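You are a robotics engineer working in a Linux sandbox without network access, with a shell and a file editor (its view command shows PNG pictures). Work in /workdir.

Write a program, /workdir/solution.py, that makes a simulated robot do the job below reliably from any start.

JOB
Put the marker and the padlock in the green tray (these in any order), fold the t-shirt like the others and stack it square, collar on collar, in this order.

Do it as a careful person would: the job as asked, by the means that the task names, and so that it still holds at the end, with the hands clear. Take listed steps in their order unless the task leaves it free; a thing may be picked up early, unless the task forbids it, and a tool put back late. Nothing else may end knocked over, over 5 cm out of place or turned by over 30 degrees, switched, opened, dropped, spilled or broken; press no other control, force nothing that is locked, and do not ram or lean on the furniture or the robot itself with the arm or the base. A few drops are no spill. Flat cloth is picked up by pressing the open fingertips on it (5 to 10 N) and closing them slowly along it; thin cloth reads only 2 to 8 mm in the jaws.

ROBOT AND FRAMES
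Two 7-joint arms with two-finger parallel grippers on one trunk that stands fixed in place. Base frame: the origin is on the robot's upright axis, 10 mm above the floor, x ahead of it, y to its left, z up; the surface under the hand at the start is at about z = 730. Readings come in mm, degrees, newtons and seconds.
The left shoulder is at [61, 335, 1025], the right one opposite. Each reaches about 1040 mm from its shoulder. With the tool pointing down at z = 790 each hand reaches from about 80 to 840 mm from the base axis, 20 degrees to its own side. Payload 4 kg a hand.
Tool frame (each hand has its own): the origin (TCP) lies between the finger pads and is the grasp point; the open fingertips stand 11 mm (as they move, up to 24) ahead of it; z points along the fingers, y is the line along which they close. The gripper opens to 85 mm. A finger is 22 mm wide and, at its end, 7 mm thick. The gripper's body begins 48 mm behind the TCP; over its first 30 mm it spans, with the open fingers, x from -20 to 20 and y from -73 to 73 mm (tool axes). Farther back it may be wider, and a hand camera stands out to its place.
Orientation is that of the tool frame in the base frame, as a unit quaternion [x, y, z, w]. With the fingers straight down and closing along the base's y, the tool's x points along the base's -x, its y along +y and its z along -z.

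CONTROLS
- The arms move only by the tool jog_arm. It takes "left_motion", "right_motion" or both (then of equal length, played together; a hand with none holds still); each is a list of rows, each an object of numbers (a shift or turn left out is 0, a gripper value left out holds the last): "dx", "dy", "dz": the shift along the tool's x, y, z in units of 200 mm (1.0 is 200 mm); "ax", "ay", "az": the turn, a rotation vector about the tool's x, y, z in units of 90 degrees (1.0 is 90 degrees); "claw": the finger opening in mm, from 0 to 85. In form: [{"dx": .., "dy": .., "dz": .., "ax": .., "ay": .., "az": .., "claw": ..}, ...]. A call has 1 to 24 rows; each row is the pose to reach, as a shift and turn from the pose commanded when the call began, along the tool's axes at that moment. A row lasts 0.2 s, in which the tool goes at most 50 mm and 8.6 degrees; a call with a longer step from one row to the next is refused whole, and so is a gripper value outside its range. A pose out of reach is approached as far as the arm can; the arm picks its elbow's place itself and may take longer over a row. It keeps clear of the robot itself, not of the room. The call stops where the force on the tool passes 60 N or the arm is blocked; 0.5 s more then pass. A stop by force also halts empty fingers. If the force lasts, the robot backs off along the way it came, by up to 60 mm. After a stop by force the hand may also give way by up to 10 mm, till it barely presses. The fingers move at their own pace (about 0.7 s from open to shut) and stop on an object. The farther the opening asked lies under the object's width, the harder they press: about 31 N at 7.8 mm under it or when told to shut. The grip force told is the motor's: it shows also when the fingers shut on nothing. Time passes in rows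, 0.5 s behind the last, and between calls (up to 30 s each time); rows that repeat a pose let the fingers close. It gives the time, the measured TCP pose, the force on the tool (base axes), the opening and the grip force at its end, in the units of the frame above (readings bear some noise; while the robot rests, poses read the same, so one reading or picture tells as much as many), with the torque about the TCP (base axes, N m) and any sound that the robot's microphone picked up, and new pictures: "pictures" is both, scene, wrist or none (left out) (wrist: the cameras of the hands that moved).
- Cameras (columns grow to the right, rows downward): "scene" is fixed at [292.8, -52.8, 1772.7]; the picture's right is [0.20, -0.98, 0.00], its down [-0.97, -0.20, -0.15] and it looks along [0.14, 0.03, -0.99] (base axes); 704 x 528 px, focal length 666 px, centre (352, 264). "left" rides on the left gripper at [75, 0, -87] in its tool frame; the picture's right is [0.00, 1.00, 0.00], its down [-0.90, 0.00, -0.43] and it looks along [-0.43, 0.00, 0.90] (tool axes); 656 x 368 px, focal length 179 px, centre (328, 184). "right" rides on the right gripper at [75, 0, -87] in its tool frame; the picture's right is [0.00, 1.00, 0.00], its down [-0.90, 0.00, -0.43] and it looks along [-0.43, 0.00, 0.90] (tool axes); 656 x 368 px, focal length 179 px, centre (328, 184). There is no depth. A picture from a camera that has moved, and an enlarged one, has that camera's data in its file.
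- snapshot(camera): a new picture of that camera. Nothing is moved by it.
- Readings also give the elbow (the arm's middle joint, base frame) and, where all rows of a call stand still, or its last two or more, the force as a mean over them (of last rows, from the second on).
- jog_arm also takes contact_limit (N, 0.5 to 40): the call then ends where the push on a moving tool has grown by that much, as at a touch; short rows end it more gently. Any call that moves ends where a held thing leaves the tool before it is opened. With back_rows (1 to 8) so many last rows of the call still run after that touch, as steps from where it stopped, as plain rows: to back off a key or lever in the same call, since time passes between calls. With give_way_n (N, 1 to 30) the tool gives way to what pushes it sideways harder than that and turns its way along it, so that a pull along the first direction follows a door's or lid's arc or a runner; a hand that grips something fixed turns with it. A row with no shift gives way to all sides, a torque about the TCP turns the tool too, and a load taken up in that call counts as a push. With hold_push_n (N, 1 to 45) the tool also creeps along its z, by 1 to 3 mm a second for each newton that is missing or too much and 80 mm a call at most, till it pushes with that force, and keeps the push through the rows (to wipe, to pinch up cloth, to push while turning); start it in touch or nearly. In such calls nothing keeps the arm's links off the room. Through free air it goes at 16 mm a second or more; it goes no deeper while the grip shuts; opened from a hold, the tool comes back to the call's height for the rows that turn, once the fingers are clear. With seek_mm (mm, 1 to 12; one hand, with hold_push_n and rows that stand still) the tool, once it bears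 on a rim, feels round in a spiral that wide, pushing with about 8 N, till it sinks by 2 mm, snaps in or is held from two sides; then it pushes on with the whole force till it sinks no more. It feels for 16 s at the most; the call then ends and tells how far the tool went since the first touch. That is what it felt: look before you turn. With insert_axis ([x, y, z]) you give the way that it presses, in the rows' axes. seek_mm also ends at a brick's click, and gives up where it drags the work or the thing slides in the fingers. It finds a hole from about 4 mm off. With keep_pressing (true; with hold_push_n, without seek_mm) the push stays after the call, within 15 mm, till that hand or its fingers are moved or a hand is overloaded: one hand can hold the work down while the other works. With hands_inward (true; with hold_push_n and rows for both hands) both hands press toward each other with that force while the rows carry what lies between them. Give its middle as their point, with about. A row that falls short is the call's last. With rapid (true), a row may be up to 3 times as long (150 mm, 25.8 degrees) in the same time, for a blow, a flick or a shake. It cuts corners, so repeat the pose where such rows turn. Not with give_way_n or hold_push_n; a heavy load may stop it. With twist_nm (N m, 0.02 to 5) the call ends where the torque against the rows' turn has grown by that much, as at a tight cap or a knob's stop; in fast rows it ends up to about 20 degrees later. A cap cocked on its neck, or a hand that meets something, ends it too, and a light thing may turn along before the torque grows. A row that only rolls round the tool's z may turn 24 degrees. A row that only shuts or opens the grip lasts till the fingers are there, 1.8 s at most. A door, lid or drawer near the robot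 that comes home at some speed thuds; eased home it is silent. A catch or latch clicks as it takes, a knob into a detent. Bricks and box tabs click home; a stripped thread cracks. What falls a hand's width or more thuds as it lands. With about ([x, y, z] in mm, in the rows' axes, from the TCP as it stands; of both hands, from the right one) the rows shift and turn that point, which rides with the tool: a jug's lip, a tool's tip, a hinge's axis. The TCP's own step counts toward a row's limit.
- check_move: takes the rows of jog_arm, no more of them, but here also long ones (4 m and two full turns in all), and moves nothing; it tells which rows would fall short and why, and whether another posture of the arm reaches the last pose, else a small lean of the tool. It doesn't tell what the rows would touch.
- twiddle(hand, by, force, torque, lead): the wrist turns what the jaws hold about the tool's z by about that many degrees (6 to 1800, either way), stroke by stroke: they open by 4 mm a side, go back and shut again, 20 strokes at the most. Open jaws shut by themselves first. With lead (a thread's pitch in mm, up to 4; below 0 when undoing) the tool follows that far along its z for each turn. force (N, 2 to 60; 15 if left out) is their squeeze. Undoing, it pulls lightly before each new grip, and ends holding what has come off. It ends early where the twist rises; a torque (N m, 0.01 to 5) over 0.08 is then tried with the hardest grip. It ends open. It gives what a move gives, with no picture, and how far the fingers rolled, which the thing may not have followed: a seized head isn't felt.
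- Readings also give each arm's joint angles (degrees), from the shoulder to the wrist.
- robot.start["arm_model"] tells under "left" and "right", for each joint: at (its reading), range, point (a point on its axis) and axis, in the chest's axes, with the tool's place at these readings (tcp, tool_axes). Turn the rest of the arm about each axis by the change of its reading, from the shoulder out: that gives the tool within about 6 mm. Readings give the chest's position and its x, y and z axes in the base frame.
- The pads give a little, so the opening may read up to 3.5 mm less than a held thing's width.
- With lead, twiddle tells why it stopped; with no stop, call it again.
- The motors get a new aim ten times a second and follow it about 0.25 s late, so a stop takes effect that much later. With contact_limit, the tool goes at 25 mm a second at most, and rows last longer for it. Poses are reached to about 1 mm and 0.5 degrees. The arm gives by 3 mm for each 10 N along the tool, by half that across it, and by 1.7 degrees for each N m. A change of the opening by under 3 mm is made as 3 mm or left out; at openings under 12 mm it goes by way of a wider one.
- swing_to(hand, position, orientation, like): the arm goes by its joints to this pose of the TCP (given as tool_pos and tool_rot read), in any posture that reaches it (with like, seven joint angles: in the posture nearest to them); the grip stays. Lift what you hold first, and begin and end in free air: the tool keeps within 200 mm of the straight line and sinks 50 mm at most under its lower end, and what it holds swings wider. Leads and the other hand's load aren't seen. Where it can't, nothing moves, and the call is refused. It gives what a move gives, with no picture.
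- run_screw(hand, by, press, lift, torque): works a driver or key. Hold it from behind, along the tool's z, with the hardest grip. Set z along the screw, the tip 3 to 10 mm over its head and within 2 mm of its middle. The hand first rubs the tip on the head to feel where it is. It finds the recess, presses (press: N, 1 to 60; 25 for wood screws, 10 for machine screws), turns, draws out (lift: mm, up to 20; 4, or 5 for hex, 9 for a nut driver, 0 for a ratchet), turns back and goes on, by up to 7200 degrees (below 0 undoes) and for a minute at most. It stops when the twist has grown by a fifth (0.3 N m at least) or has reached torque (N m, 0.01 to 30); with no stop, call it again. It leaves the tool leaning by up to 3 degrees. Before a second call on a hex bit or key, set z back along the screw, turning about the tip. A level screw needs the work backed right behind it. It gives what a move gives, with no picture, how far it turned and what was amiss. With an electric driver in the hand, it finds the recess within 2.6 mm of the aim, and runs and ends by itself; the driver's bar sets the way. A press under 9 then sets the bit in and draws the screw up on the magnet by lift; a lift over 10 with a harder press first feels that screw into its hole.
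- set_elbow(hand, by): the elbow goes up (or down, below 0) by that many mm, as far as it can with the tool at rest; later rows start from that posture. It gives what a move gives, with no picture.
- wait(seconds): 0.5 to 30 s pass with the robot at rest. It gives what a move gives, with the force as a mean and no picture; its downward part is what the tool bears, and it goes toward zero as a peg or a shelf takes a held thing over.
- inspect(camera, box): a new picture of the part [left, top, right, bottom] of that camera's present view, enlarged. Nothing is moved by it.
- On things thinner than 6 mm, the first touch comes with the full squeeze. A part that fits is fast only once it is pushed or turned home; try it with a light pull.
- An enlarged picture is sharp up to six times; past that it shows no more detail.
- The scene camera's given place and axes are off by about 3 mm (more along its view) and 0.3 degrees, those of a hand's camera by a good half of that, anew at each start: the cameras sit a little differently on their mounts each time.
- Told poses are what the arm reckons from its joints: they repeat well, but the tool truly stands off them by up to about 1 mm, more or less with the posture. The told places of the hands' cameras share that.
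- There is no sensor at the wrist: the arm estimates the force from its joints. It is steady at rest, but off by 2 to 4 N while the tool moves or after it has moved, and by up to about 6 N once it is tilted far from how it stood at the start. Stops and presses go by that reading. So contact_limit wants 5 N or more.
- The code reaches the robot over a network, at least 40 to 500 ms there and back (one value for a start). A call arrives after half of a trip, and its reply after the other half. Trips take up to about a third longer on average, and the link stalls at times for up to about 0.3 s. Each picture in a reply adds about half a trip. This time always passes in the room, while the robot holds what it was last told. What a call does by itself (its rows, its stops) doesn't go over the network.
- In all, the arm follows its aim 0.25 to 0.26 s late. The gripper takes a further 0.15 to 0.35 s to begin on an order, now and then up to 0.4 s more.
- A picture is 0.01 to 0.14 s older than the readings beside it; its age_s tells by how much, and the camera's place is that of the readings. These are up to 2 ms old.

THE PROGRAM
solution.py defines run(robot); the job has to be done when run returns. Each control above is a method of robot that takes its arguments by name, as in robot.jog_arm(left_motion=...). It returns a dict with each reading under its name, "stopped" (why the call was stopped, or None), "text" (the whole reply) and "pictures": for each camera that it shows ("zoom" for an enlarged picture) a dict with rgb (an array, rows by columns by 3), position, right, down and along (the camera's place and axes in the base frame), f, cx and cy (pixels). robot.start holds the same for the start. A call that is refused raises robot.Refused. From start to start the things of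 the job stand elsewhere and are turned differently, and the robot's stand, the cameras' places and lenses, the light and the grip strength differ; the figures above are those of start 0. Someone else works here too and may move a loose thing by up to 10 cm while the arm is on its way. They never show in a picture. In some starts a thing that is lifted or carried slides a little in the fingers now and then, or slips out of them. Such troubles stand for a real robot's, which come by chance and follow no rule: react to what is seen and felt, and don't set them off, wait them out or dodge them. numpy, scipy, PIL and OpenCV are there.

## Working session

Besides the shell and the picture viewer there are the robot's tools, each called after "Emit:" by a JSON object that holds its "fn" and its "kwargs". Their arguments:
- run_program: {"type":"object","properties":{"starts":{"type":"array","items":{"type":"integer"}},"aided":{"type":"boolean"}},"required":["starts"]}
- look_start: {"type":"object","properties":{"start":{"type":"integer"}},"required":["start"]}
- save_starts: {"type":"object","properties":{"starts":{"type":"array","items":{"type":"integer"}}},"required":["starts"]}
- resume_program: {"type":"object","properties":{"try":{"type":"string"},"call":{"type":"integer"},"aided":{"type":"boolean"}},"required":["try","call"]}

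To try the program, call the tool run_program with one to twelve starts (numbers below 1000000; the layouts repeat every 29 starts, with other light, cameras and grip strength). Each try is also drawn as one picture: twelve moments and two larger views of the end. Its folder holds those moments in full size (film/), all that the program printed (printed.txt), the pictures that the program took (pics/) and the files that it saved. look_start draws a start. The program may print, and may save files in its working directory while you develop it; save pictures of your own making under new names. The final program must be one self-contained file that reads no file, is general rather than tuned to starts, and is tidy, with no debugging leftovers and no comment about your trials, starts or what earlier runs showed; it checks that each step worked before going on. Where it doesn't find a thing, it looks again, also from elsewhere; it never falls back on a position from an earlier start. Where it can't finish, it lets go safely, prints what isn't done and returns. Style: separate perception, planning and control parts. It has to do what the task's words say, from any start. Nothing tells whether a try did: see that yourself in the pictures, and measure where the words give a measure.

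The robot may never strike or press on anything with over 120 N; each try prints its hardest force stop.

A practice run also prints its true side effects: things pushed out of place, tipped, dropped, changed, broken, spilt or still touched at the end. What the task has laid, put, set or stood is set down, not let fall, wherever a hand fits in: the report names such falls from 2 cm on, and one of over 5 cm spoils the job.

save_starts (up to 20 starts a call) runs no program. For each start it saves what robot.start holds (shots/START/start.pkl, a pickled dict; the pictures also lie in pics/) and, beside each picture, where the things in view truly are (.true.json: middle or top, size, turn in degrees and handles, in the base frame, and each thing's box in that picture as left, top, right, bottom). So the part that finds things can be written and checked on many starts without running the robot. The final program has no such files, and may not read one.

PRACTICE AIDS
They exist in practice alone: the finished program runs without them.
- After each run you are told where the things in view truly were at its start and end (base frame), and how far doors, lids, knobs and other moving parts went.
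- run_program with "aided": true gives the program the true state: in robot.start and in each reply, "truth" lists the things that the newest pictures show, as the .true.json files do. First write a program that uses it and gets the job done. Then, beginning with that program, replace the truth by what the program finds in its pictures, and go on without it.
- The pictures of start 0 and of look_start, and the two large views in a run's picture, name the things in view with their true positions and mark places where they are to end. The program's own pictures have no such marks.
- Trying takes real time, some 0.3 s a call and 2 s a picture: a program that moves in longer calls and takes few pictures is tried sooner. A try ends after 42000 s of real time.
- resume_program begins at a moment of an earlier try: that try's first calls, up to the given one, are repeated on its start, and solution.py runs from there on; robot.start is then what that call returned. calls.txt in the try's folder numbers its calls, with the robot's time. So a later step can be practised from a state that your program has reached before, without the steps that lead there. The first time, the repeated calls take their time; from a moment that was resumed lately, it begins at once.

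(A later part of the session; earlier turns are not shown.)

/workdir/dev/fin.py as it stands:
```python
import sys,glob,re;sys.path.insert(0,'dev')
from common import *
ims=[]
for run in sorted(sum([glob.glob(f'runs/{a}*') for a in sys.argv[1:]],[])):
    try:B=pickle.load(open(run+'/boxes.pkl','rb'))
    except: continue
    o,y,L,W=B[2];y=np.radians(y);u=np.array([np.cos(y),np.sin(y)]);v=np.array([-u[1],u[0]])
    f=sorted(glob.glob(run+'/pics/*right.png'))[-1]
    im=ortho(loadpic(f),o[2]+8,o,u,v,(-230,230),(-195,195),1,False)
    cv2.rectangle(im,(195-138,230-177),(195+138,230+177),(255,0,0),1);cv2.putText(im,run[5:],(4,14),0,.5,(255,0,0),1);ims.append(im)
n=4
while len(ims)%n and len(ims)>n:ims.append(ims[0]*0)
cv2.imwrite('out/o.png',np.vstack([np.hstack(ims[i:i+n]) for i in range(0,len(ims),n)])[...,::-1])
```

```bash
cd /workdir && cat dev/src/30_planning.py dev/src/40_control.py
```

```text
# ---------------------------------------------------------------------------------------
# Planning
# ---------------------------------------------------------------------------------------

# `tip` is where the fingertips are when shut; an opening of None keeps the grip as it is.
Pose = namedtuple("Pose", "tip rotation opening", defaults=[None])

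SHOULDERS = {"left": np.array([60.0, 330.0, 1025.0]), "right": np.array([60.0, -330.0, 1025.0])}
TIP_AHEAD = 24.0
WRIST_TO_TIP = 333.5
WRIST_SPAN = (258.0, 715.0)
FINGER_WIDTH = 22.0
WIDE_OPEN = 85.0


def tool(heading, lean=0.0):
    """Fingers down and closing across `heading`; they lean toward it, and the camera is on that side."""
    return Rotation.from_euler("ZYZ", [heading, 180 - lean, 180], degrees=True)


def reachable(hand, tip, rotation, opening=None):
    """The pose at `tip` whose tool is tilted from `rotation` just as far as the arm's reach asks."""
    ray = tip - SHOULDERS[hand]
    fingers, distance = rotation.apply(UP), np.linalg.norm(ray)
    angle = np.degrees(np.arccos(fingers @ ray / distance))
    cosines = (distance ** 2 + WRIST_TO_TIP ** 2 - np.square(WRIST_SPAN)) / (2 * distance * WRIST_TO_TIP)
    allowed = np.clip(angle, *np.degrees(np.arccos(np.clip(cosines, -1, 1))))
    return Pose(tip, turn(np.cross(fingers, ray), angle - allowed) * rotation, opening)


def shifted(pose, shift, opening=None):
    return Pose(pose.tip + shift, pose.rotation, opening)


def leaning(hand, tip, heading, least_lean=0.0):
    """The pose at `tip` with both fingertips level, leaning toward `heading` as far as the reach asks."""
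    for lean in np.arange(least_lean, 66.0):
        rotation = tool(heading, lean)
        if np.linalg.norm(tip - rotation.apply(UP * WRIST_TO_TIP) - SHOULDERS[hand]) < WRIST_SPAN[1] - 5:
            return Pose(tip, rotation)
    raise Trouble(f"the {hand} hand cannot reach the cloth")


def above(pose, height, opening=None):
    """The pose raised so that the lowest corner of the fingertips is `height` over its tip."""
    return shifted(pose, UP * (height + abs(pose.rotation.as_matrix()[2, 0]) * FINGER_WIDTH / 2), opening)


def viewpoint(hand, point, height=340.0, heading=0.0):
    """A pose from which the hand's camera sees the table round `point` clear of the fingers."""
    for lean in range(0, 50, 2):
        tip = Frame(point, heading)(-30 - height * np.tan(np.radians(lean)), 0, height)
        pose = reachable(hand, tip, tool(heading, lean), WIDE_OPEN)
        if np.linalg.norm(tip - tool(heading, lean).apply(UP * WRIST_TO_TIP) - SHOULDERS[hand]) < WRIST_SPAN[1] + 40:
            break
    return pose


def both_hands(left, right):
    """Reachable poses for both hands, the left one tilted so that its wrist passes the right arm."""
    right = reachable("right", *right)
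    right_arm = Frame(SHOULDERS["right"], bearing(right.tip - right.rotation.apply(UP * WRIST_TO_TIP) - SHOULDERS["right"]))
    gap = right_arm.local(left.tip - left.rotation.apply(UP * WRIST_TO_TIP))[1]
    tilt = np.degrees(max(ARM_GAP - gap, 0) / WRIST_TO_TIP)
    return reachable("left", left.tip, turn(right_arm.ahead, -tilt) * left.rotation, left.opening), right


def as_ways(pairs):
    return dict(zip(HANDS, map(list, zip(*(both_hands(*pair) for pair in pairs)))))


def grip_pose(place, grip_at, heading, height, opening=None):
    """The left hand over a thing that lies in the frame `place`."""
    return reachable("left", place(grip_at, 0, height), tool(heading), opening)


def side_fold_grips(shirt):
    """The left hem corner and the left cuff."""
    frame = shirt.frame
    corner, cuff = frame(32, shirt.width / 2 - 25), frame(*(shirt.cuff - [8, 37]))
    return {"left": leaning("left", corner, frame.yaw), "right": leaning("right", cuff, frame.yaw + 32)}


def side_fold_ways(shirt, held, width):
    """Arcs that carry the held side over a crease at half the folded `width`."""
    frame, pairs = shirt.frame, []
    for share in np.arange(1, 19) / 18:
        arc = np.array([np.cos(np.pi * share), np.sin(np.pi * share)])
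        arc /= np.linalg.norm(arc, 1.5)
        pair = []
        for hand, heading in zip(HANDS, (0, 32 - 45 * share)):
            u, v, _ = frame.local(held[hand].tip)
            crease = width / 2 + SIDE_CREEP[hand]
            tip = frame(u, crease + (v - crease) * arc[0], 0.95 * (v - crease) * arc[1])
            pair.append(above(leaning(hand, tip, frame.yaw + heading), 3 + 12 * share))
        pairs.append(pair)
    return as_ways(pairs)


def crease_grips(shirt, crease):
    """Both ends of the first crease, which runs along v = crease(u)."""
    frame = shirt.frame
    hem, shoulder = (frame(u, crease(u) - 10) for u in (30, shirt.length - 62))
    heading = (frame.yaw + bearing(shoulder - SHOULDERS["right"])) / 2
    return {"left": leaning("left", hem, frame.yaw), "right": leaning("right", shoulder, heading)}


def strip_site(shirt, tray, width):
    """Where the strip is to lie, beside the tray and between the arms: a frame in its left hem corner."""
    frame = Frame(shirt.frame(-5, width / 2), min(shirt.frame.yaw, -4))
    corners = tray.frame(np.array([-1, -1, 1, 1]) * tray.length / 2, np.array([-1, 1, -1, 1]) * tray.width / 2)
    between_arms = SHOULDERS["right"][1] + 110 + width - frame.origin[1]
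    return Frame(frame(0, min(frame.local(corners)[:, 1].min() - 15, between_arms)), frame.yaw)


def hoist_ways(shirt, held, site, width):
    """Lifts the crease and draws the shirt to the left till only its right side lies on the table."""
    start, span = held["left"].tip, held["right"].tip - held["left"].tip
    top = site(shirt.frame.local(start)[0], TRAIL, width + 5)
    swing, pairs = site.yaw - bearing(span), []
    for share in np.arange(1, 15) / 14:
        tip = start + (top - start) * [share ** 1.5, share ** 1.5, 1 - (1 - share) ** 1.5]
        twist = turn(UP, swing * share ** 1.5)
        pairs.append((Pose(tip, twist * held["left"].rotation), Pose(tip + twist.apply(span), twist * held["right"].rotation)))
    return as_ways(pairs)


def turn_over_ways(flap, held, grips, spans, width):
    """Lays the hanging shirt back over its right side, whose edge runs along the u axis of `flap`.

    `spans` tells for each hand how much cloth there is from the held crease to that edge.
    """
    pairs = []
    for share in np.linspace(0, 1, 13):
        pair = []
        for hand, tilt in zip(HANDS, (0, 35)):
            fold = spans[hand] - width
            landing = fold - width + EDGE_BITE - TURN_CREEP[hand]
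            height = np.interp(share, *LAY_PROFILE) * (width - 14) + 14
            rotation = turn(flap.ahead, tilt * share) * grips[hand]
            pair.append(above(Pose(flap(flap.local(held[hand].tip)[0], fold + (landing - fold) * share), rotation), height))
        pairs.append(pair)
    return as_ways(pairs)


def waist_grips(strip, waist):
    """Two places across the strip, `waist` from its middle, where a tucked side lies under the front."""
    frame, half = strip.frame, strip.width / 2
    return {"left": leaning("left", frame(waist, half - INSET[0] + 8), frame.yaw - 90, LEFT_LEAN),
            "right": leaning("right", frame(waist, INSET[1] - half), frame.yaw - 90)}


def laying_track(pile, drop):
    """(u, h) over the pile for hands from which cloth hangs by `drop`: it lands at the far end and is drawn taut."""
    share = np.linspace(0, 1, 21)
    to_go = (drop + DRAW) * (1 - (share + ease(share)) / 2)
    return np.c_[pile.length / 2 + COLLAR_LEAD - drop + to_go, np.interp(to_go, [0, 45, drop + DRAW], [12, 32, drop + 14])]


def slide_needed(pile):
    """How far the pile has to come to the left for the left hand to reach over its far end."""
    u, h = laying_track(pile, pile.length)[0]
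    for slide in np.arange(0.0, 300.0, 5.0):
        if np.linalg.norm(pile.frame(u, pile.width / 2 - INSET[0] + slide, h) - SHOULDERS["left"]) < FULL_REACH:
            return slide
    raise Trouble("the pile is out of the left arm's reach")


def push_poses(pile, table, side, distance):
    """Where two fingertips start and end that push the pile by the foot of its left (1) or right (-1) side."""
    edge, poses = pile.width / 2 + FINGER_WIDTH / 2 + 2, []
    for out in (edge + 30, edge - distance):
        tip = pile.frame(8, side * out, table + 5 - pile.frame.origin[2])
        pose = reachable("right", tip, tool(pile.frame.yaw - 90))
        poses.append(above(pose, 32 * abs(pose.rotation.as_matrix()[2, 1]), 64))
    return poses


def stacking_ways(held, strip, pile, drop):
    """The ways that lift the strip by its waist, carry it over the pile and lay it down."""
    clamps = {hand: strip.frame.local(pose.tip - pose.rotation.apply(UP * CLAMP)) for hand, pose in held.items()}
    waist, _, level = np.mean(list(clamps.values()), 0)
    start = strip.frame(waist, 0, level)

    def pair(middle, share, tilt, twist):
        frame, poses = Frame(middle, strip.frame.yaw + (pile.frame.yaw - strip.frame.yaw) * share), []
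        for hand, tilted, inward in zip(HANDS, (0, 1), (-1, 1)):
            rotation = (turn(frame.left, -tilt * tilted) * turn(frame.ahead, TWIST * twist * inward)
                        * turn(UP, frame.yaw - strip.frame.yaw) * held[hand].rotation)
            clamp = frame(0, clamps[hand][1])
            rotation = reachable(hand, clamp + unit(clamp - SHOULDERS[hand]) * CLAMP, rotation).rotation
            poses.append(above(Pose(clamp + rotation.apply(UP * CLAMP), rotation), 0))
        return poses

    track = [pile.frame(u, 0, h + CLAMP) for u, h in laying_track(pile, drop)]
    top = np.array([*start[:2], track[0][2] + 15])
    lift = [pair(start + (top - start) * ease(share), 0, 0, min(2 * share, 1)) for share in np.arange(1, 17) / 16]
    carry = [pair(top + (track[0] - top) * ease(share), ease(share), 20 * share, 1) for share in np.arange(1, 19) / 18]
    lay = [pair(point, 1, 20 + 15 * share, min(2.5 * (1 - share), 1)) for share, point in zip(np.linspace(0, 1, len(track)), track)]
    return as_ways(lift), as_ways(carry), as_ways(lay[1:])


def release_ways(held, outward, opening, sweep):
    """The fingers open, brush the bit that they held flat toward `outward`, and rise."""
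    steps = [(0, 0), (0.05, 0), (0.2, 0), (0.45, 0), (0.75, 2), (1, 10), (1, 50), (1, 90)]
    return as_ways([[shifted(held[hand], outward * share * sweep + UP * rise, opening) for hand in HANDS]
                    for share, rise in steps])


ARM_GAP = 135.0
SIDE_CREEP = {"left": 4.0, "right": 18.0}
TURN_CREEP = {"left": 35.0, "right": 50.0}
LAY_PROFILE = ([0, 0.85, 1], [1, 0.08, 0])
TRAIL = 60.0
EDGE_BITE = 30.0
INSET = (60.0, 60.0)
TWIST = 0.0
CLAMP = 14.0
SIDE_SWEEP = (25, 70)
LEFT_LEAN = 22.0
DRAW = 35.0
COLLAR_LEAD = 4.0
FULL_REACH = 1040.0


# ---------------------------------------------------------------------------------------
# Control
# ---------------------------------------------------------------------------------------

class Arms:
    """The robot's two arms, moved by poses in the base frame."""

    MOST_ROWS = 24
    ROW_TURN = 8.0

    def __init__(self, robot):
        self.robot = robot
        self.readings = dict(robot.start)

    def call(self, control, **arguments):
        try:
            reply = getattr(self.robot, control)(**arguments)
        except self.robot.Refused as refusal:
            raise Trouble(f"{control} was refused ({refusal})") from refusal
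        self.readings.update(reply)
        trace(self, control, arguments, reply)  #DBG
        return reply

    def pose(self, hand):
        rotation = Rotation.from_quat(self.readings[f"{hand}_tool_rot"])
        return Pose(np.array(self.readings[f"{hand}_tool_pos"]) + rotation.apply(UP * TIP_AHEAD), rotation)

    def poses(self):
        return {hand: self.pose(hand) for hand in HANDS}

    def opening(self, hand):
        return self.readings[f"{hand}_gripper_width"]

    def holds_something(self, hand):
        return self.opening(hand) > 1 and self.readings[f"{hand}_finger_force"] > 10

    def look(self, hand):
        return dict(self.call("snapshot", camera=hand)["pictures"][hand], opening=self.opening(hand))

    def row(self, hand, pose):
        now = self.pose(hand)
        shift = pose.tip - now.tip + now.rotation.apply(UP * TIP_AHEAD) - pose.rotation.apply(UP * TIP_AHEAD)
        twist = (now.rotation.inv() * pose.rotation).as_rotvec(degrees=True)
        numbers = [*now.rotation.inv().apply(shift) / 200, *twist / 90]
        row = dict(zip(("dx", "dy", "dz", "ax", "ay", "az"), map(float, numbers)))
        return row if pose.opening is None else dict(row, claw=float(pose.opening))

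    def play(self, rows, **options):
        """One call with one row for each pose. Returns why it was stopped, or None."""
        motions = {f"{hand}_motion": [self.row(hand, pose) for pose in poses] for hand, poses in rows.items()}
        return self.call("jog_arm", **motions, **options)["stopped"]

    def rows_along(self, ways, pace):
        """Cuts ways with equal numbers of poses into rows of at most `pace` mm, in step with each other."""
        rows = {hand: [] for hand in ways}
        last = {hand: self.pose(hand) for hand in ways}
        for goals in zip(*ways.values()):
            legs = [(goal.tip - last[hand].tip, (last[hand].rotation.inv() * goal.rotation).as_rotvec())
                    for hand, goal in zip(ways, goals)]
            count = 1 + int(max(max(np.linalg.norm(shift) / pace, np.degrees(np.linalg.norm(twist)) / self.ROW_TURN)
                                for shift, twist in legs))
            for hand, goal, (shift, twist) in zip(ways, goals, legs):
                rows[hand] += [Pose(last[hand].tip + shift * share,
                                    last[hand].rotation * Rotation.from_rotvec(twist * share), goal.opening)
                               for share in np.arange(1, count + 1) / count]
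                last[hand] = goal
        return rows

    def move(self, ways, pace=45.0, **options):
        """Takes the hands through their poses and makes sure that they got there."""
        rows = self.rows_along(ways, pace)
        for first in range(0, len(next(iter(rows.values()))), self.MOST_ROWS):
            part = {hand: poses[first:first + self.MOST_ROWS] for hand, poses in rows.items()}
            stopped = self.play(part, **options)
            if stopped and "left the tool" in stopped and all(poses[-1].opening for poses in part.values()):
                stopped = self.play(self.rows_along({hand: poses[-1:] for hand, poses in part.items()}, pace))
            if stopped:
                raise Trouble(f"a move was stopped ({stopped})")
            for hand, poses in part.items():
                short = np.linalg.norm(self.pose(hand).tip - poses[-1].tip)
                if short > 15:
                    raise Trouble(f"the {hand} hand fell {short:.0f} mm short of its aim")

    def swing(self, hand, pose):
        """Goes to the pose by the joints, into a posture with the elbow up and the wrist in mid range."""
        outward = bearing(pose.tip - SHOULDERS[hand]) * (-1 if hand == "left" else 1)
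        self.call("swing_to", hand=hand, like=[outward, 30, 0, 85, 0, 60, 0],
                  position=(pose.tip - pose.rotation.apply(UP * TIP_AHEAD)).tolist(),
                  orientation=pose.rotation.as_quat().tolist())

    def touch_down(self, hand, depth):
        """Lowers the hand slowly by `depth` at most. Returns whether it met something."""
        rows = [shifted(self.pose(hand), -UP * step) for step in np.linspace(0, depth, int(depth / 2) + 1)[1:]]
        return bool(self.play({hand: rows}, contact_limit=7))

    def set_opening(self, hand, opening, rise=0.0):
        self.play({hand: [shifted(self.pose(hand), UP * rise)] * (rise > 0) + [shifted(self.pose(hand), UP * rise, opening)] * 3})

    def pinch(self, grips, anchor, opening, push):
        """Presses the open fingertips on cloth and shuts them, while the finger toward `anchor` stays put."""
        self.move({hand: [above(pose, height, opening) for height in (80, 7)] for hand, pose in grips.items()})
        rows = {}
        for hand in grips:
            pose = self.pose(hand)
            closing = pose.rotation.apply([0, 1, 0])
            closing *= np.sign(closing @ anchor)
            rows[hand] = [shifted(pose, closing * (opening - max(gap, 4)) / 2, gap)
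                          for gap in [*[opening] * 5, *np.arange(opening, 0, -8), 0, 0, 0]]
        stopped = self.play(rows, hold_push_n=push)
        if stopped:
            raise Trouble(f"a pinch was stopped ({stopped})")
        self.play({hand: [shifted(self.pose(hand), UP * 14)] for hand in grips})
```

```bash
cd /workdir && cat dev/src/50_job.py
```

```text
# ---------------------------------------------------------------------------------------
# The job
# ---------------------------------------------------------------------------------------

# `grip_at` is the place along the thing where it is `width` wide; `berth` is its (u, v) in the tray.
Thing = namedtuple("Thing", "name look length width grip_at berth")
THINGS = (Thing("padlock", padlock_look, 65.0, 40.0, -16.0, (41.0, 15.0)),
          Thing("marker", marker_look, 120.0, 18.0, 0.0, (-7.0, -23.0)))
TRIES = 4


class Job:
    def __init__(self, arms):
        self.arms = arms
        self.table = self.shirt = self.pile = self.tray = self.crease = self.strip = None

    def view(self, **poses):
        """Takes the hands to these poses and returns their cameras' pictures."""
        self.arms.move({hand: [pose] for hand, pose in poses.items()})
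        return [self.arms.look(hand) for hand in poses]

    def view_length(self, frame, v):
        """Pictures of a garment whose hem is in the origin of `frame`, taken over the line `v`."""
        left, right = both_hands(viewpoint("left", frame(170, v)), viewpoint("right", frame(540, v - 60)))
        return self.view(left=left, right=right)

    def survey(self):
        """Finds the table's height, the shirt, the pile and the tray."""
        stations = [{hand: viewpoint(hand, np.array([x, y, TABLE_HEIGHTS.mean()])) for hand, y in zip(HANDS, (120, -400))}
                    for x in (400, 660, 920)]
        for hand in reversed(HANDS):
            self.arms.swing(hand, stations[0][hand])
        pictures = [picture for poses in stations for picture in self.view(**poses)]
        self.table = find_table_height(pictures)
        self.shirt = find_shirt(pictures, self.table)
        self.tray = find_tray(pictures, self.table)
        self.pile = fit_box(find_garments(pictures, self.table + 30)[1], self.shirt.frame.yaw)
        self.measure_pile()
        log("table", self.table, "shirt", self.shirt.frame.origin, "%.1f %.0f %.0f" % (self.shirt.frame.yaw, *self.shirt[1:3]), self.shirt.cuff)  #DBG

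    def view_pile(self):
        frame = self.pile.frame
        return [self.view(right=viewpoint("right", frame(0, v), 310, frame.yaw))[0] for v in (110, -50)]

    def measure_pile(self):
        self.pile = find_pile(self.view_pile(), self.pile, self.table)
        log("pile", self.pile.frame.origin, "%.1f %.0f %.0f" % (self.pile.frame.yaw, *self.pile[1:3]))  #DBG

    # The marker and the padlock

    def search(self, thing):
        """Looks over the tray and the table round it, from further places if need be."""
        centre = self.tray.frame.origin
        for offset, height in (((-90, 30), 340), ((-130, 150), 220), ((-130, -80), 220), ((0, 0), 160), ((130, 50), 260)):
            pictures = self.view(left=viewpoint("left", centre + [*offset, 0], height))
            if height > 300:
                self.tray = find_tray(pictures, self.table)
            place = find_thing(pictures, thing.look, centre, 380)
            if place:
                return place
        raise Trouble(f"the {thing.name} is nowhere to be seen")

    def in_tray(self, thing, place):
        ends = self.tray.frame.local(place(np.array([-0.5, 0.5]) * thing.length, 0))[:, :2]
        return np.all(np.abs(ends) < [self.tray.length / 2, self.tray.width / 2])

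    def pick_up(self, thing, place):
        """Closes in on the thing, following it if it is moved, and lifts it. Returns its yaw in the hand."""
        arms = self.arms
        for _ in range(TRIES):
            heading = nearest_angle(place.yaw, bearing(place.origin - SHOULDERS["left"]) / 2, 180)
            pictures = self.view(left=grip_pose(place, thing.grip_at, heading, 85, WIDE_OPEN))
            expected, place = place, find_thing(pictures, thing.look, place.origin, 130)
            if not place:
                raise Trouble(f"the {thing.name} is no longer where it was")
            log(thing.name, place.origin, place.yaw, place.score)  #DBG
            if np.linalg.norm(place.origin - expected.origin) < 12:
                break
        heading = nearest_angle(place.yaw, heading, 180)
        arms.move({"left": [grip_pose(place, thing.grip_at, heading, height, thing.width + 24) for height in (55, 22)]})
        if not arms.touch_down("left", 36) or arms.pose("left").tip[2] > self.table + 8:
            raise Trouble(f"the fingers did not come down beside the {thing.name}")
        arms.set_opening("left", 0, rise=3 + thing.width / 10)
        arms.move({"left": [shifted(arms.pose("left"), UP * 50)]}, pace=25)
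        self.check_grip(thing)
        return place.yaw - heading

    def check_grip(self, thing):
        if abs(self.arms.opening("left") + 1 - thing.width) > 5:
            raise Trouble(f"the jaws read {self.arms.opening('left')} mm, which is not the {thing.name}")

    def set_down(self, thing, place, yaw_in_hand):
        """Carries the held thing low over the table and lowers it till it rests along the frame `place`."""
        arms = self.arms
        heading = nearest_angle(place.yaw, bearing(arms.pose("left").rotation.apply([1, 0, 0])) / 2 - 20, 180)
        place = Frame(place.origin, heading + yaw_in_hand)
        for height in (50, 34):
            arms.move({"left": [grip_pose(place, thing.grip_at, heading, height)]})
            self.check_grip(thing)
        if not arms.touch_down("left", 42) or arms.pose("left").tip[2] > self.table + 16:
            raise Trouble(f"the {thing.name} did not come to rest flat")
        arms.set_opening("left", thing.width + 12, rise=2)
        arms.move({"left": [shifted(arms.pose("left"), UP * 70)]})

    def move_to_tray(self, thing, place):
        """One attempt. If it fails with the thing still in the hand, the thing is put back."""
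        arms, yaw_in_hand = self.arms, 0.0
        try:
            yaw_in_hand = self.pick_up(thing, place)
            self.set_down(thing, Frame(self.tray.frame(*thing.berth), self.tray.frame.yaw), yaw_in_hand)
        except Trouble as trouble:
            say(f"Trying again: {trouble}.")
            hand = arms.pose("left")
            arms.move({"left": [shifted(hand, UP * max(self.table + 50 - hand.tip[2], 0))]})
            if arms.holds_something("left"):
                arms.move({"left": [reachable("left", place(0, 0, height), hand.rotation) for height in (50, 36)]})
                arms.touch_down("left", 44)
                arms.set_opening("left", min(arms.opening("left") + 14, WIDE_OPEN), rise=2)
                arms.move({"left": [shifted(arms.pose("left"), UP * 70)]})

    def put_things_in_tray(self):
        for thing in THINGS:
            for tries_left in range(TRIES + 1, -1, -1):
                place = self.search(thing)
                if self.in_tray(thing, place):
                    break
                if not tries_left:
                    raise Trouble(f"the {thing.name} is not in the tray")
                self.move_to_tray(thing, place)

    # The t-shirt

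    def take_cloth(self, grips, anchor, opening, push, least):
        self.arms.pinch(grips, anchor, opening, push)
        say("pinch", [self.arms.opening(h) for h in HANDS], np.array([self.arms.pose(h).tip[2] - self.table for h in HANDS]))  #DBG

    def fold_left_side(self):
        arms = self.arms
        self.shirt = shirt = find_shirt(self.view_length(self.shirt.frame, 120), self.table)
        log("shirt", self.shirt.frame.origin, "%.1f %.0f %.0f" % (self.shirt.frame.yaw, *self.shirt[1:3]), self.shirt.cuff)  #DBG
        self.width = self.pile.width - 4
        self.take_cloth(side_fold_grips(shirt), -shirt.frame.left, 40, 7, 2)
        arms.move(side_fold_ways(shirt, arms.poses(), self.width))
        arms.move(release_ways(arms.poses(), -shirt.frame.left, *SIDE_SWEEP))
        outline = outline_near(self.view_length(shirt.frame, 120), self.table + 4, shirt.frame(shirt.length / 2, 0))
        self.crease, edge = side_lines(shirt.frame.local(outline), 20, shirt.length - 60)
        say("want %.0f crease %.0f %.0f" % (self.width / 2, self.crease(30), self.crease(640)))  #DBG
        report(self, shirt.frame)  #DBG

    def turn_over(self):
        arms, shirt = self.arms, self.shirt
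        site = strip_site(shirt, self.tray, self.width)
        self.take_cloth(crease_grips(shirt, self.crease), -shirt.frame.left, 40, 7, 5)
        held = arms.poses()
        spans = {hand: self.crease(shirt.frame.local(held[hand].tip)[0]) + shirt.width / 2 for hand in HANDS}
        grips = {hand: turn(UP, site.yaw - shirt.frame.yaw) * held[hand].rotation for hand in HANDS}
        arms.move(hoist_ways(shirt, held, site, self.width))
        outline = outlines([arms.look("left")], blueness, [self.table + 2], 10000)[0]
        edge = side_lines(site.local(outline), 30, 220)[1]
        say("flap edge %.0f %.0f" % (edge(30), edge(220)))  #DBG
        report(self, site); arms.look("right")  #DBG
        arms.move(turn_over_ways(Frame(site(0, edge(125)), site.yaw), arms.poses(), grips, spans, self.width))
        arms.look("left"); arms.look("right"); report(self, site)  #DBG
        arms.move(release_ways(arms.poses(), -site.left, 25, 40))
        middle = site(shirt.length / 2, -self.width / 2)
        self.strip = fit_box(outline_near(self.view_length(site, -100), self.table + 5, middle), site.yaw)
        l, r = side_lines(site.local(outline_near([arms.look(h) for h in HANDS], self.table + 5, middle)), 20, 640)  #DBG
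        say("strip %.0f x %.0f" % self.strip[1:], "hem %.0f %.0f shoulder %.0f %.0f" % (l(30), r(30), l(640), r(640)))  #DBG
        report(self, self.strip.frame)  #DBG

    def slide_pile(self, distance):
        """Slides the pile to its left (or right, below 0) with the fingertips of the right hand."""
        start, end = push_poses(self.pile, self.table, -np.sign(distance), abs(distance))
        self.arms.move({"right": [shifted(start, UP * 130, start.opening), start]})
        self.arms.move({"right": [end]}, pace=12)
        back = 20 * unit(start.tip - end.tip)
        self.arms.move({"right": [shifted(end, back), shifted(end, back + UP * 130)]})
        self.pile = self.pile._replace(frame=Frame(self.pile.frame(0, distance), self.pile.frame.yaw))

    def stack(self):
        arms = self.arms
        slide = slide_needed(self.pile)
        log("slide", slide)  #DBG
        if slide:
            self.slide_pile(slide)
        self.measure_pile()
        strip, pile = self.strip, self.pile
        front = strip.length / 2 + 14
        self.take_cloth(waist_grips(strip, strip.length / 2 - front), strip.frame.ahead, WAIST_OPENING, WAIST_PUSH, 5)
        for ways in stacking_ways(arms.poses(), strip, pile, front - WAIST_OPENING / 2):
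            arms.move(ways, pace=48, pictures="wrist")
            report(self, pile.frame)  #DBG
        arms.move(release_ways(arms.poses(), -pile.frame.ahead, 28, 40))
        arms.move({"left": [viewpoint("left", np.array([430, 250, self.table]), 260)]})
        stacked = fit_box(outline_near(self.view_pile(), pile.frame.origin[2] + 8, pile.frame.origin), pile.frame.yaw)
        say("stacked", pile.frame.local(stacked.frame.origin), "%.1f %.0f %.0f" % (stacked.frame.yaw - pile.frame.yaw, *stacked[1:]))  #DBG
        report(self, pile.frame)  #DBG
        if slide:
            self.slide_pile(-slide)
            self.view_pile()
        arms.move({"right": [reachable("right", self.pile.frame(0, 300, 200), tool(self.pile.frame.yaw - 90, 30))]})  #DBG
        self.view(right=reachable("right", self.pile.frame(0, 300, 20), tool(self.pile.frame.yaw - 90, 60)))  #DBG
        pickle.dump([(b.frame.origin, b.frame.yaw, b.length, b.width) for b in (strip, pile, self.pile)], open("boxes.pkl", "wb"))  #DBG


WAIST_OPENING = 64
WAIST_PUSH = 10


def run(robot):
    job = Job(Arms(robot))
    try:
        job.survey()
        job.put_things_in_tray()
        if CLOTH:  #DBG
            job.fold_left_side()
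            job.turn_over()
            job.stack()
    except Trouble as trouble:
        say(f"Not done: {trouble}.")
```

```bash
cd /workdir; cat dev/common.py; cat dev/dry.py; ls runs | tail -30; sed -i 's/right.png.))\[-1\]/right.png'"'"'))[int(os.environ.get("K",-2))]/; s/import sys,glob,re;/import sys,glob,re,os;/' dev/fin.py; python dev/fin.py 014
```

```text
import pickle,json,numpy as np,cv2
def load(i):
    d=pickle.load(open(f'/workdir/shots/{i}/start.pkl','rb'))
    T={}
    for c in ['scene','left','right']:
        for t in json.load(open(f'/workdir/shots/{i}/pics/000_{c}.true.json'))['things']:
            T[t['name']]=t
    return d,T
def loadpic(path):
    j=json.load(open(path[:-4]+'.json'))
    j={k:(np.array(v,float) if isinstance(v,list) else v) for k,v in j.items()}
    j['rgb']=cv2.imread(path)[:,:,::-1].copy()
    return j
def shirt_frame(T):
    s=T['blue t-shirt'];oc=np.array(s['own_corners'])
    o=(oc[0]+oc[1])[:2]/2
    u=np.array(s['neck'][:2])-o;u/=np.linalg.norm(u)
    return o,u,np.array([-u[1],u[0]])
def project(p,P):
    d=P-np.array(p['position'])
    z=d@np.array(p['along'])
    z=np.where(z<1,1e-3,z)
    return p['cx']+p['f']*(d@np.array(p['right']))/z, p['cy']+p['f']*(d@np.array(p['down']))/z
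def ortho(p,z,o,u,v,ur=(-120,850),vr=(-800,800),s=1.0,grid=True):
    U,V=np.meshgrid(np.arange(ur[1],ur[0],-s),np.arange(vr[1],vr[0],-s),indexing='ij')
    P=np.stack([o[0]+U*u[0]+V*v[0],o[1]+U*u[1]+V*v[1],U*0+z],-1)
    a,b=project(p,P)
    im=cv2.remap(p['rgb'],(a-.5).astype('f4'),(b-.5).astype('f4'),cv2.INTER_CUBIC)
    if grid:
        for x in range(-1000,1300,100):
            r=int((ur[1]-x)/s);cv2.line(im,(0,r),(12,r),(255,255,0),1);cv2.putText(im,str(x),(14,r+4),0,.4,(255,0,0),1)
            for y in range(-1300,1300,100):
                c=int((vr[1]-y)/s);cv2.drawMarker(im,(c,r),(255,0,0),0,7,1)
        for y in range(-1300,1300,100):
            c=int((vr[1]-y)/s);cv2.putText(im,str(y),(c-12,12),0,.4,(255,0,0),1)
    return im
import sys;sys.path[:0]=['dev','.']
from common import load,shirt_frame
from solution import *
def ln(p):return np.degrees(np.arccos(min(1,-p.rotation.apply(UP)[2])))
def info(w):
    a=Arms.__new__(Arms);a.pose=lambda h:w[h][0]
    n=len(a.rows_along({h:x[1:] for h,x in w.items()},48)['left'])+1
    return '%2d:'%n+'/'.join('%4.0f,%2.0f'%(max(np.linalg.norm(p.tip-SHOULDERS[h]) for p in w[h]),ln(w[h][-1])) for h in HANDS)
L=[]
for s in range(29):
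    d,T=load(s);o,u,v=shirt_frame(T);z=T['green tray']['foot_top_z'][0];F=Frame([*o,z],bearing(u))
    sh=Shirt(F,703,498,np.array([531,379.]));tray=Box(Frame(F(232,390),F.yaw-90),180,120);pile=Box(Frame(F(168,-440,35),F.yaw+1),353,276);W=282
    g=side_fold_grips(sh);w1=side_fold_ways(sh,g,W)
    cr=np.polynomial.Polynomial([141,0]);g2=crease_grips(sh,cr);site=strip_site(sh,tray,W)
    w2=hoist_ways(sh,g2,site,W);w3=turn_over_ways(Frame(site(0,-108),site.yaw),{h:w2[h][-1] for h in HANDS},{h:g2[h].rotation for h in HANDS},dict(left=390,right=390),W)
    strip=Box(Frame(site(351,-141),site.yaw),703,W);sl=slide_needed(pile);pile=pile._replace(frame=Frame(pile.frame(0,sl),pile.frame.yaw))
    g3=waist_grips(strip,-14);a,b,c=stacking_ways(g3,strip,pile,335)
    L.append((o[1],f"{s:2d} g1 {ln(g['right']):2.0f} {info(w1)} g2 {ln(g2['right']):2.0f} {info(w2)} {info(w3)} site{F.local(site.origin)[:2]} sl {sl:3.0f} gap {pile.frame.local(site(350,-W))[1]-138:3.0f} g3 {ln(g3['left']):2.0f} {ln(g3['right']):2.0f} {info(a)} {info(b)} {info(c)}"))
for _,l in sorted(L):print(l)
012_start2
012_start20
012_start21
012_start3
012_start7
012_start9
013_start1
013_start10
013_start12
013_start18
013_start2
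013_start20
013_start21
013_start24
013_start25
013_start3
013_start7
013_start9
014_start1
014_start10
014_start12
014_start18
014_start2
014_start20
014_start21
014_start24
014_start25
014_start3
014_start7
014_start9
```

View /workdir/out/o.png

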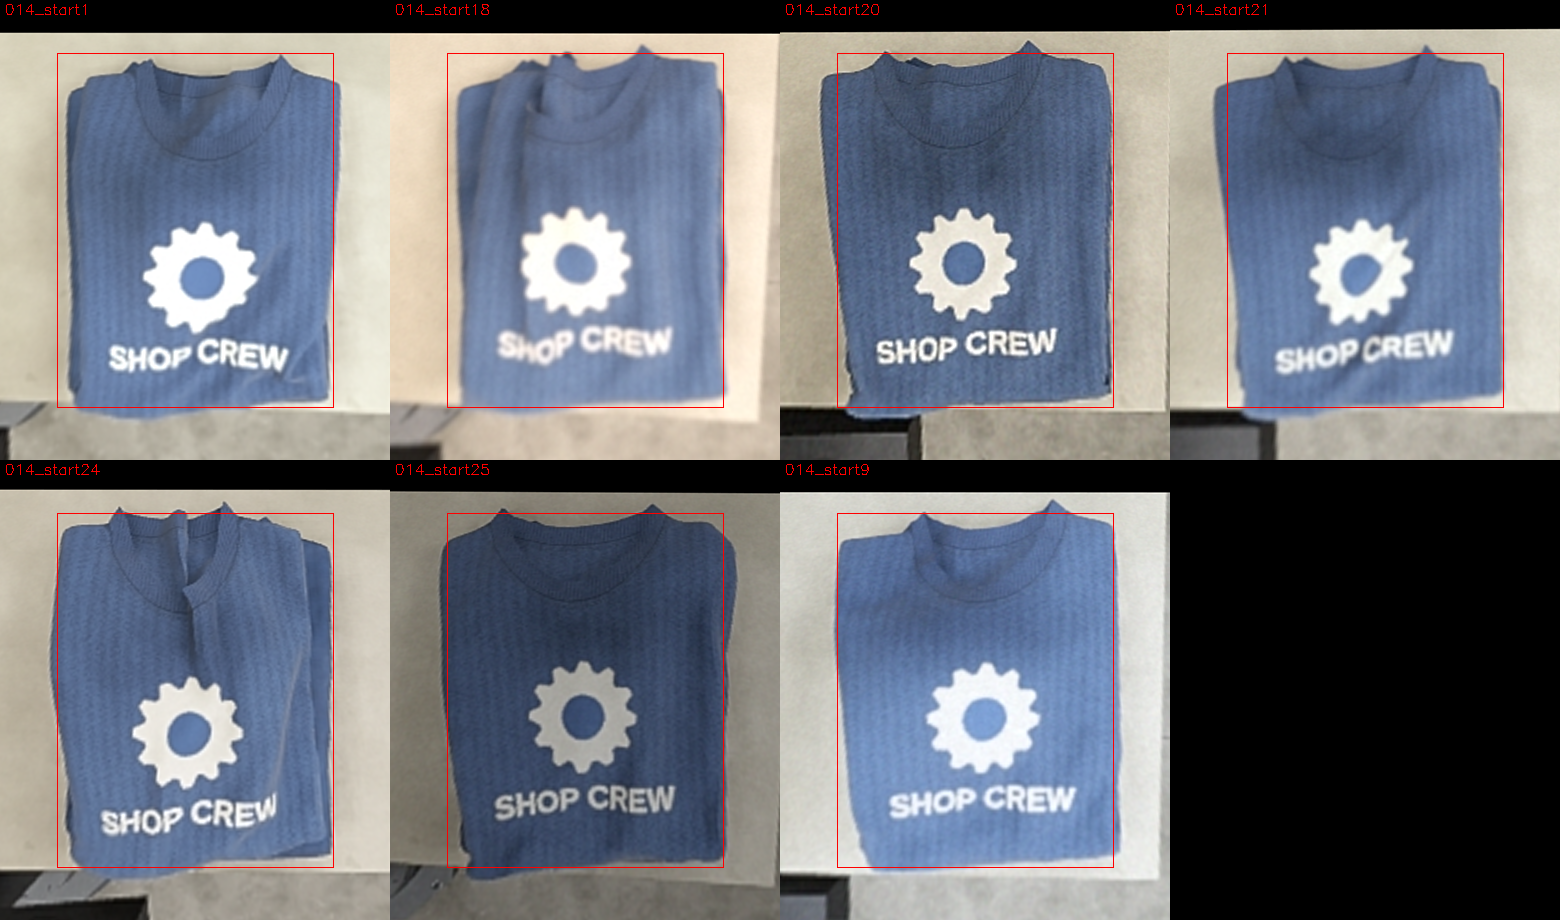

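```bash
cd /workdir && python - <<'E'
import glob,cv2,numpy as np
ims=[]
for s in (1,18,20,21,24,25,9):
    f=sorted(glob.glob(f'runs/014_start{s}/pics/*right.png'))[-1]
    im=cv2.imread(f)[::-1,::-1][110:300,130:530];im=cv2.resize(im,None,fx=1.8,fy=1.8,interpolation=cv2.INTER_CUBIC);cv2.putText(im,str(s),(5,20),0,.7,(0,0,255),2);ims.append(im)
ims.append(ims[0]*0)
cv2.imwrite('out/m.png',np.vstack([np.hstack(ims[i:i+2]) for i in range(0,8,2)]))
E
for s in 1 18 20 21 24 25 9; do echo $s; grep TRUE runs/014_start$s/log.txt | tail -1 | cut -c1-600; done
```

```text
1
   TRUE [69. 16. -0.] [116.  11.   8.] [66. 32. 44.] [ 54. -15.  14.] neck [156. -14.  -1.] top 52.5 {'lies_open': 0.25}
18
   TRUE [88. 13.  0.] [155. -78.   0.] [85. 14. 28.] [41. -8. 16.] neck [164.  11.   4.] top 47.5 {'lies_open': 0.25}
20
   TRUE [129.  31.   2.] [146. -65.   8.] [91.  7. 19.] [ 56. -34.  10.] neck [164.  21.   0.] top 38.5 {'lies_open': 0.27}
21
   TRUE [122.  52.  -2.] [135. -24.   7.] [86.  6. 20.] [76.  5.  9.] neck [166.   8.  -3.] top 37.5 {'lies_open': 0.27}
24
   TRUE [132.  57.   2.] [107.   9.  12.] [43. 67. 40.] [ 65. -12.  14.] neck [178.  17.  12.] top 51.5 {'lies_open': 0.24}
25
   TRUE [125.  39.  -2.] [152. -94.   4.] [88. -0. 22.] [73. -4.  2.] neck [167.  14.  -8.] top 33.5 {'lies_open': 0.28}
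9
   TRUE [93. 45.  6.] [130. -29.  12.] [84. 23. 30.] [76. -6. 18.] neck [166.  -0.   2.] top 47.5 {'lies_open': 0.27}
```

View /workdir/out/m.png

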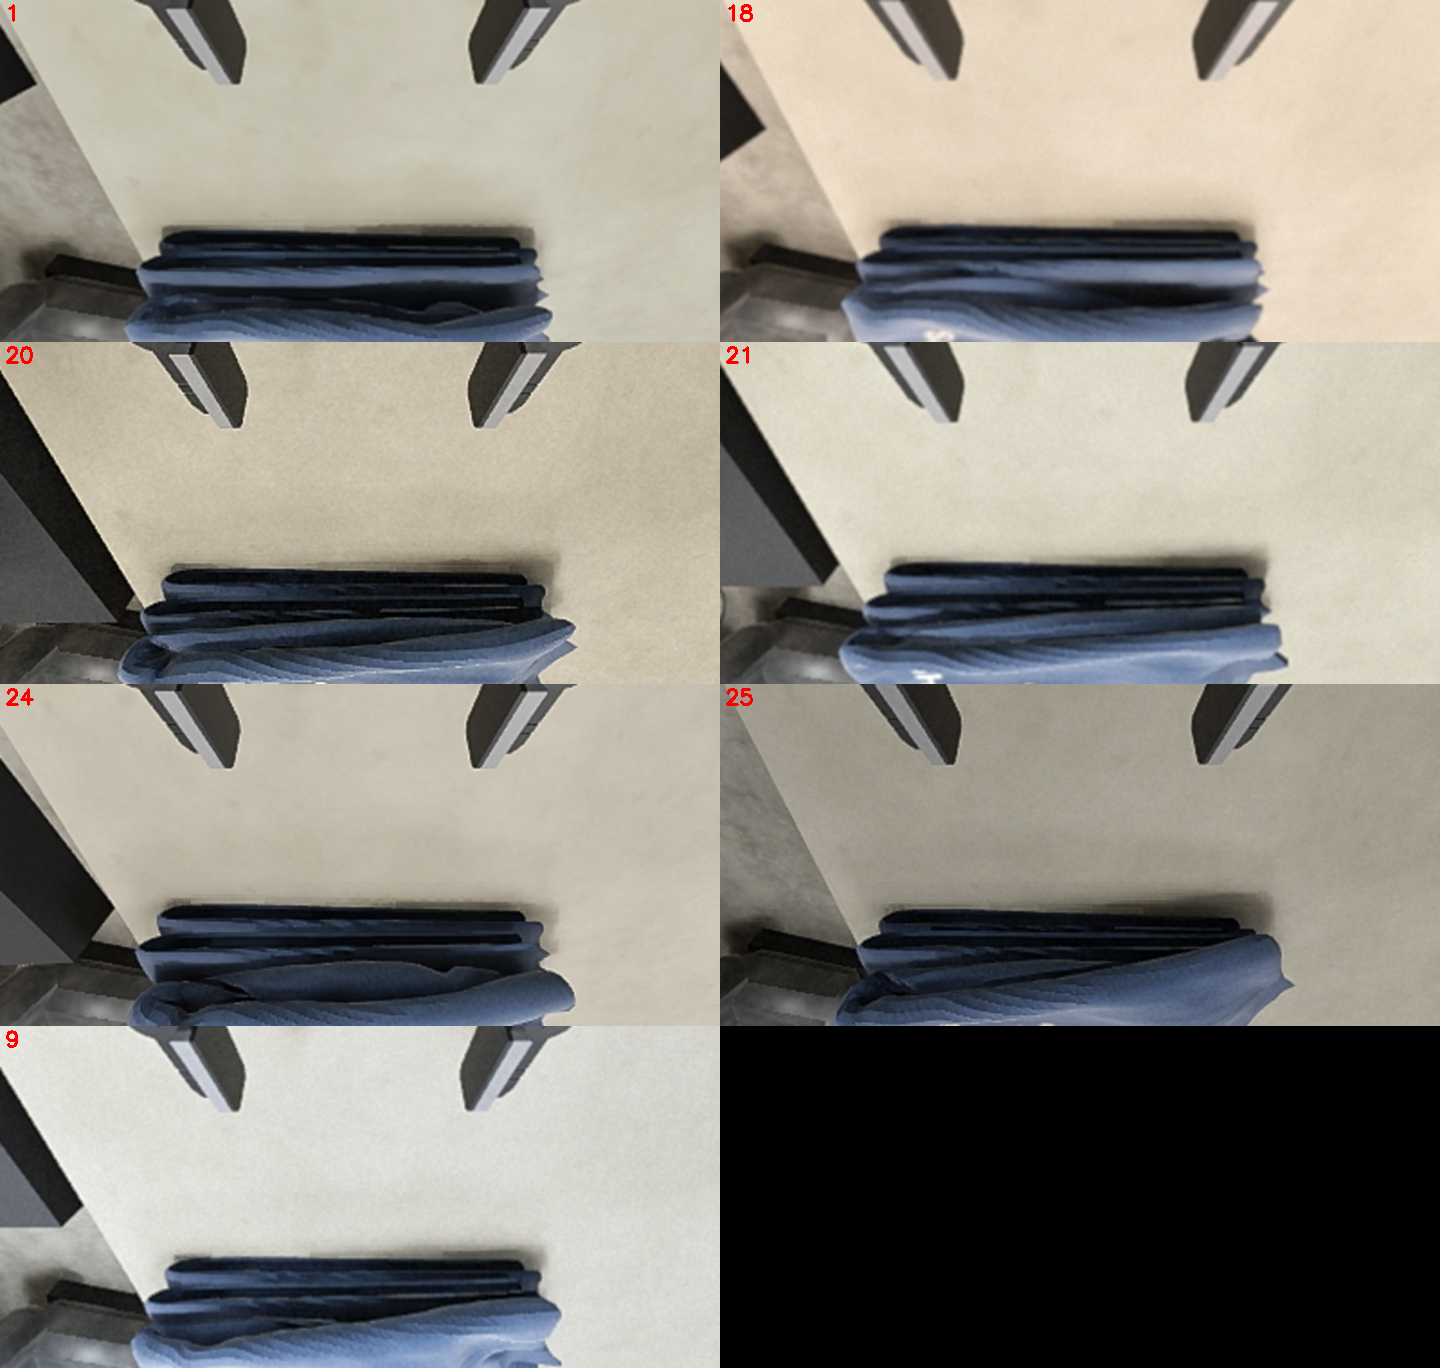

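```bash
cd /workdir && for s in 7 10 3 2; do echo "== $s"; tail -9 runs/014_start$s/log.txt | cut -c1-420; done
```

```text
== 7
63 move<turn_over 14 t=140.9 wall 1060  l[ 325. -211.  752.] F[2. 2. 1.] w3.2 q[ 61.  55.  -5.  70.   6.  55. -64.] r[ 953. -275.  763.] F[-0. -0. -2.] w2.8 q[-18.  80. -27.  62.  57. -24. -52.]
64 look<turn_over  t=140.9 wall 1073 
    ! taken
65 look<turn_over  t=140.9 wall 1094 
    ! taken
   TRUE [  17. -123.    4.] [  12. -210.    2.] [558. -94.  14.] [ 561. -252.    2.] neck [ 690. -172.    2.] top 30.5 {'lies_open': 0.51}
66 move<turn_over 8 t=145.9 wall 1191  l[ 322. -250.  842.] F[0. 2. 1.] w25.3 q[ 63.  52.  -6.  58.   4.  68. -64.] r[ 950. -315.  849.] F[ 1. -1. -4.] w24.8 q[-24.  72. -31.  66.  72. -19. -66.]
67 move<view<view_length<turn_over 8 t=149.8 wall 1194  l[ 379. -160.  952.] F[ 1.  1. -0.] w85.1 q[ 54.  41.  -6.  60.   4.  78. -57.] r[ 842. -230.  965.] F[ 2.  0. -2.] w85.1 q[-20.  51. -46.  69.  39.  32. -33.]
Not done: the left hand fell 175 mm short of its aim.
== 10
63 move<turn_over 14 t=149.0 wall 1116  l[ 316. -211.  747.] F[2. 1. 0.] w3.6 q[ 60.  56.  -8.  71.   8.  54. -66.] r[ 943. -276.  756.] F[-1.  3. -0.] w3.1 q[-24.  83. -37.  62.  72. -18. -55.]
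64 look<turn_over  t=149.0 wall 1134 
    ! taken
65 look<turn_over  t=149.0 wall 1159 
    ! taken
   TRUE [  15. -145.    2.] [   9. -208.    2.] [560. -89.  14.] [ 559. -257.    0.] neck [ 686. -163.    2.] top 31.5 {'lies_open': 0.5}
66 move<turn_over 8 t=153.5 wall 1257  l[ 312. -251.  837.] F[ 3.  0. -1.] w24.8 q[ 63.  53.  -8.  58.   6.  69. -66.] r[ 940. -316.  845.] F[ 1.  2. -1.] w25.2 q[-27.  73. -36.  65.  90. -17. -78.]
67 move<view<view_length<turn_over 8 t=157.4 wall 1260  l[ 421.  -83. 1042.] F[ 2. -1. -1.] w85.3 q[ 45.  34.  -8.  56.   4.  90. -51.] r[ 785. -185. 1021.] F[ 0.  0. -1.] w84.8 q[  24.   43.   35.   55.  145.  -63. -175.]
Not done: the left hand fell 41 mm short of its aim.
== 3
89 move<pinch<take_cloth<stack 15 t=175.4 wall 1231  l[ 669. -141.  757.] F[-1. -0. -1.] w64.5 q[ 21.  77. -29.  30.   3.  67.  72.] r[ 649. -271.  750.] F[ 0.  1. -0.] w64.5 q[   7.   54.    2.   73.   -1.   53. -104.]
90 pinch<take_cloth<stack 16 t=179.9 wall 1395  l[ 694. -156.  749.] F[-0.  2. 14.] w9.2 q[ 27.  89. -29.   1.   2.  82.  74.] r[ 680. -274.  745.] F[-1.  2. 14.] w10.5 q[   6.   58.    2.   65.   -2.   57. -103.]
91 pinch<take_cloth<stack 1 t=180.8 wall 1426  l[ 692. -155.  750.] F[2. 0. 3.] w9.2 q[ 27.  88. -28.   1.   2.  82.  73.] r[ 677. -275.  749.] F[0. 0. 0.] w8.8 q[   6.   57.    2.   65.   -2.   58. -103.]
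pinch [9.2, 8.8] [12. 10.]
92 move<stack 16 t=185.2 wall 1579  l[ 702. -161. 1154.] F[-0.  0. -0.] w9.2 q[ 19.  49. -31.  28.  -1.  67.  61.] r[ 677. -274. 1145.] F[-0. -0. -2.] w8.8 q[   7.   34.    5.   38.   -3.   93. -103.]
   TRUE [209. 373.  52.] [205. 295.  40.] [259. 343. 136.] [207. 333. 104.] neck [261. 349.  42.] top 391.5 {'lies_open': 0.07}
93 move<stack 18 t=189.5 wall 1699 stopped in row 18 (left hand): the held thing left the tool; the commanded pose is now the measured one l[ 666. -510. 1152.] F[-1. -1. -1.] w8.0 q[ 50.  69. -17.  26.   2.  -2.  38.] r[ 652. -625. 1129.] F[-0.  0. -1.] w8.8 q[-30.  37.   1.  38. -10.  87. -65.]
    ! stopped in row 18 (left hand): the held thing left the tool; the commanded pose is now the measured one
Not done: a move was stopped (stopped in row 18 (left hand): the held thing left the tool; the commanded pose is now the measured one).
== 2
    ! taken
strip 695 x 265 hem -8 -275 shoulder -18 -282
   TRUE [-349.   25.   -2.] [-348.  -58.   -2.] [197.  44.   2.] [197. -93.  -2.] neck [325.   2.  -2.] top 19.5 {'lies_open': 0.52}
slide 205.0
82 move<slide_pile<stack 20 t=151.6 wall 1102  r[ 591. -917.  748.] F[-1.  2. -0.] w64.3 q[-49.  74.  -5.  28.   5.  64. -38.]
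83 move<slide_pile<stack 20 t=156.9 wall 1112  r[ 570. -688.  747.] F[-0. -6. 10.] w64.3 q[-38.  58.  -6.  65.   7.  57. -54.]
84 move<slide_pile<stack 4 t=158.1 wall 1113 stopped in row 4 (right hand): the held thing left the tool; the commanded pose is now the measured one r[ 569. -698.  817.] F[-0.  2. -1.] w63.4 q[-39.  54.  -6.  58.   5.  68. -51.]
    ! stopped in row 4 (right hand): the held thing left the tool; the commanded pose is now the measured one
Not done: a move was stopped (stopped in row 4 (right hand): the held thing left the tool; the commanded pose is now the measured one).
```

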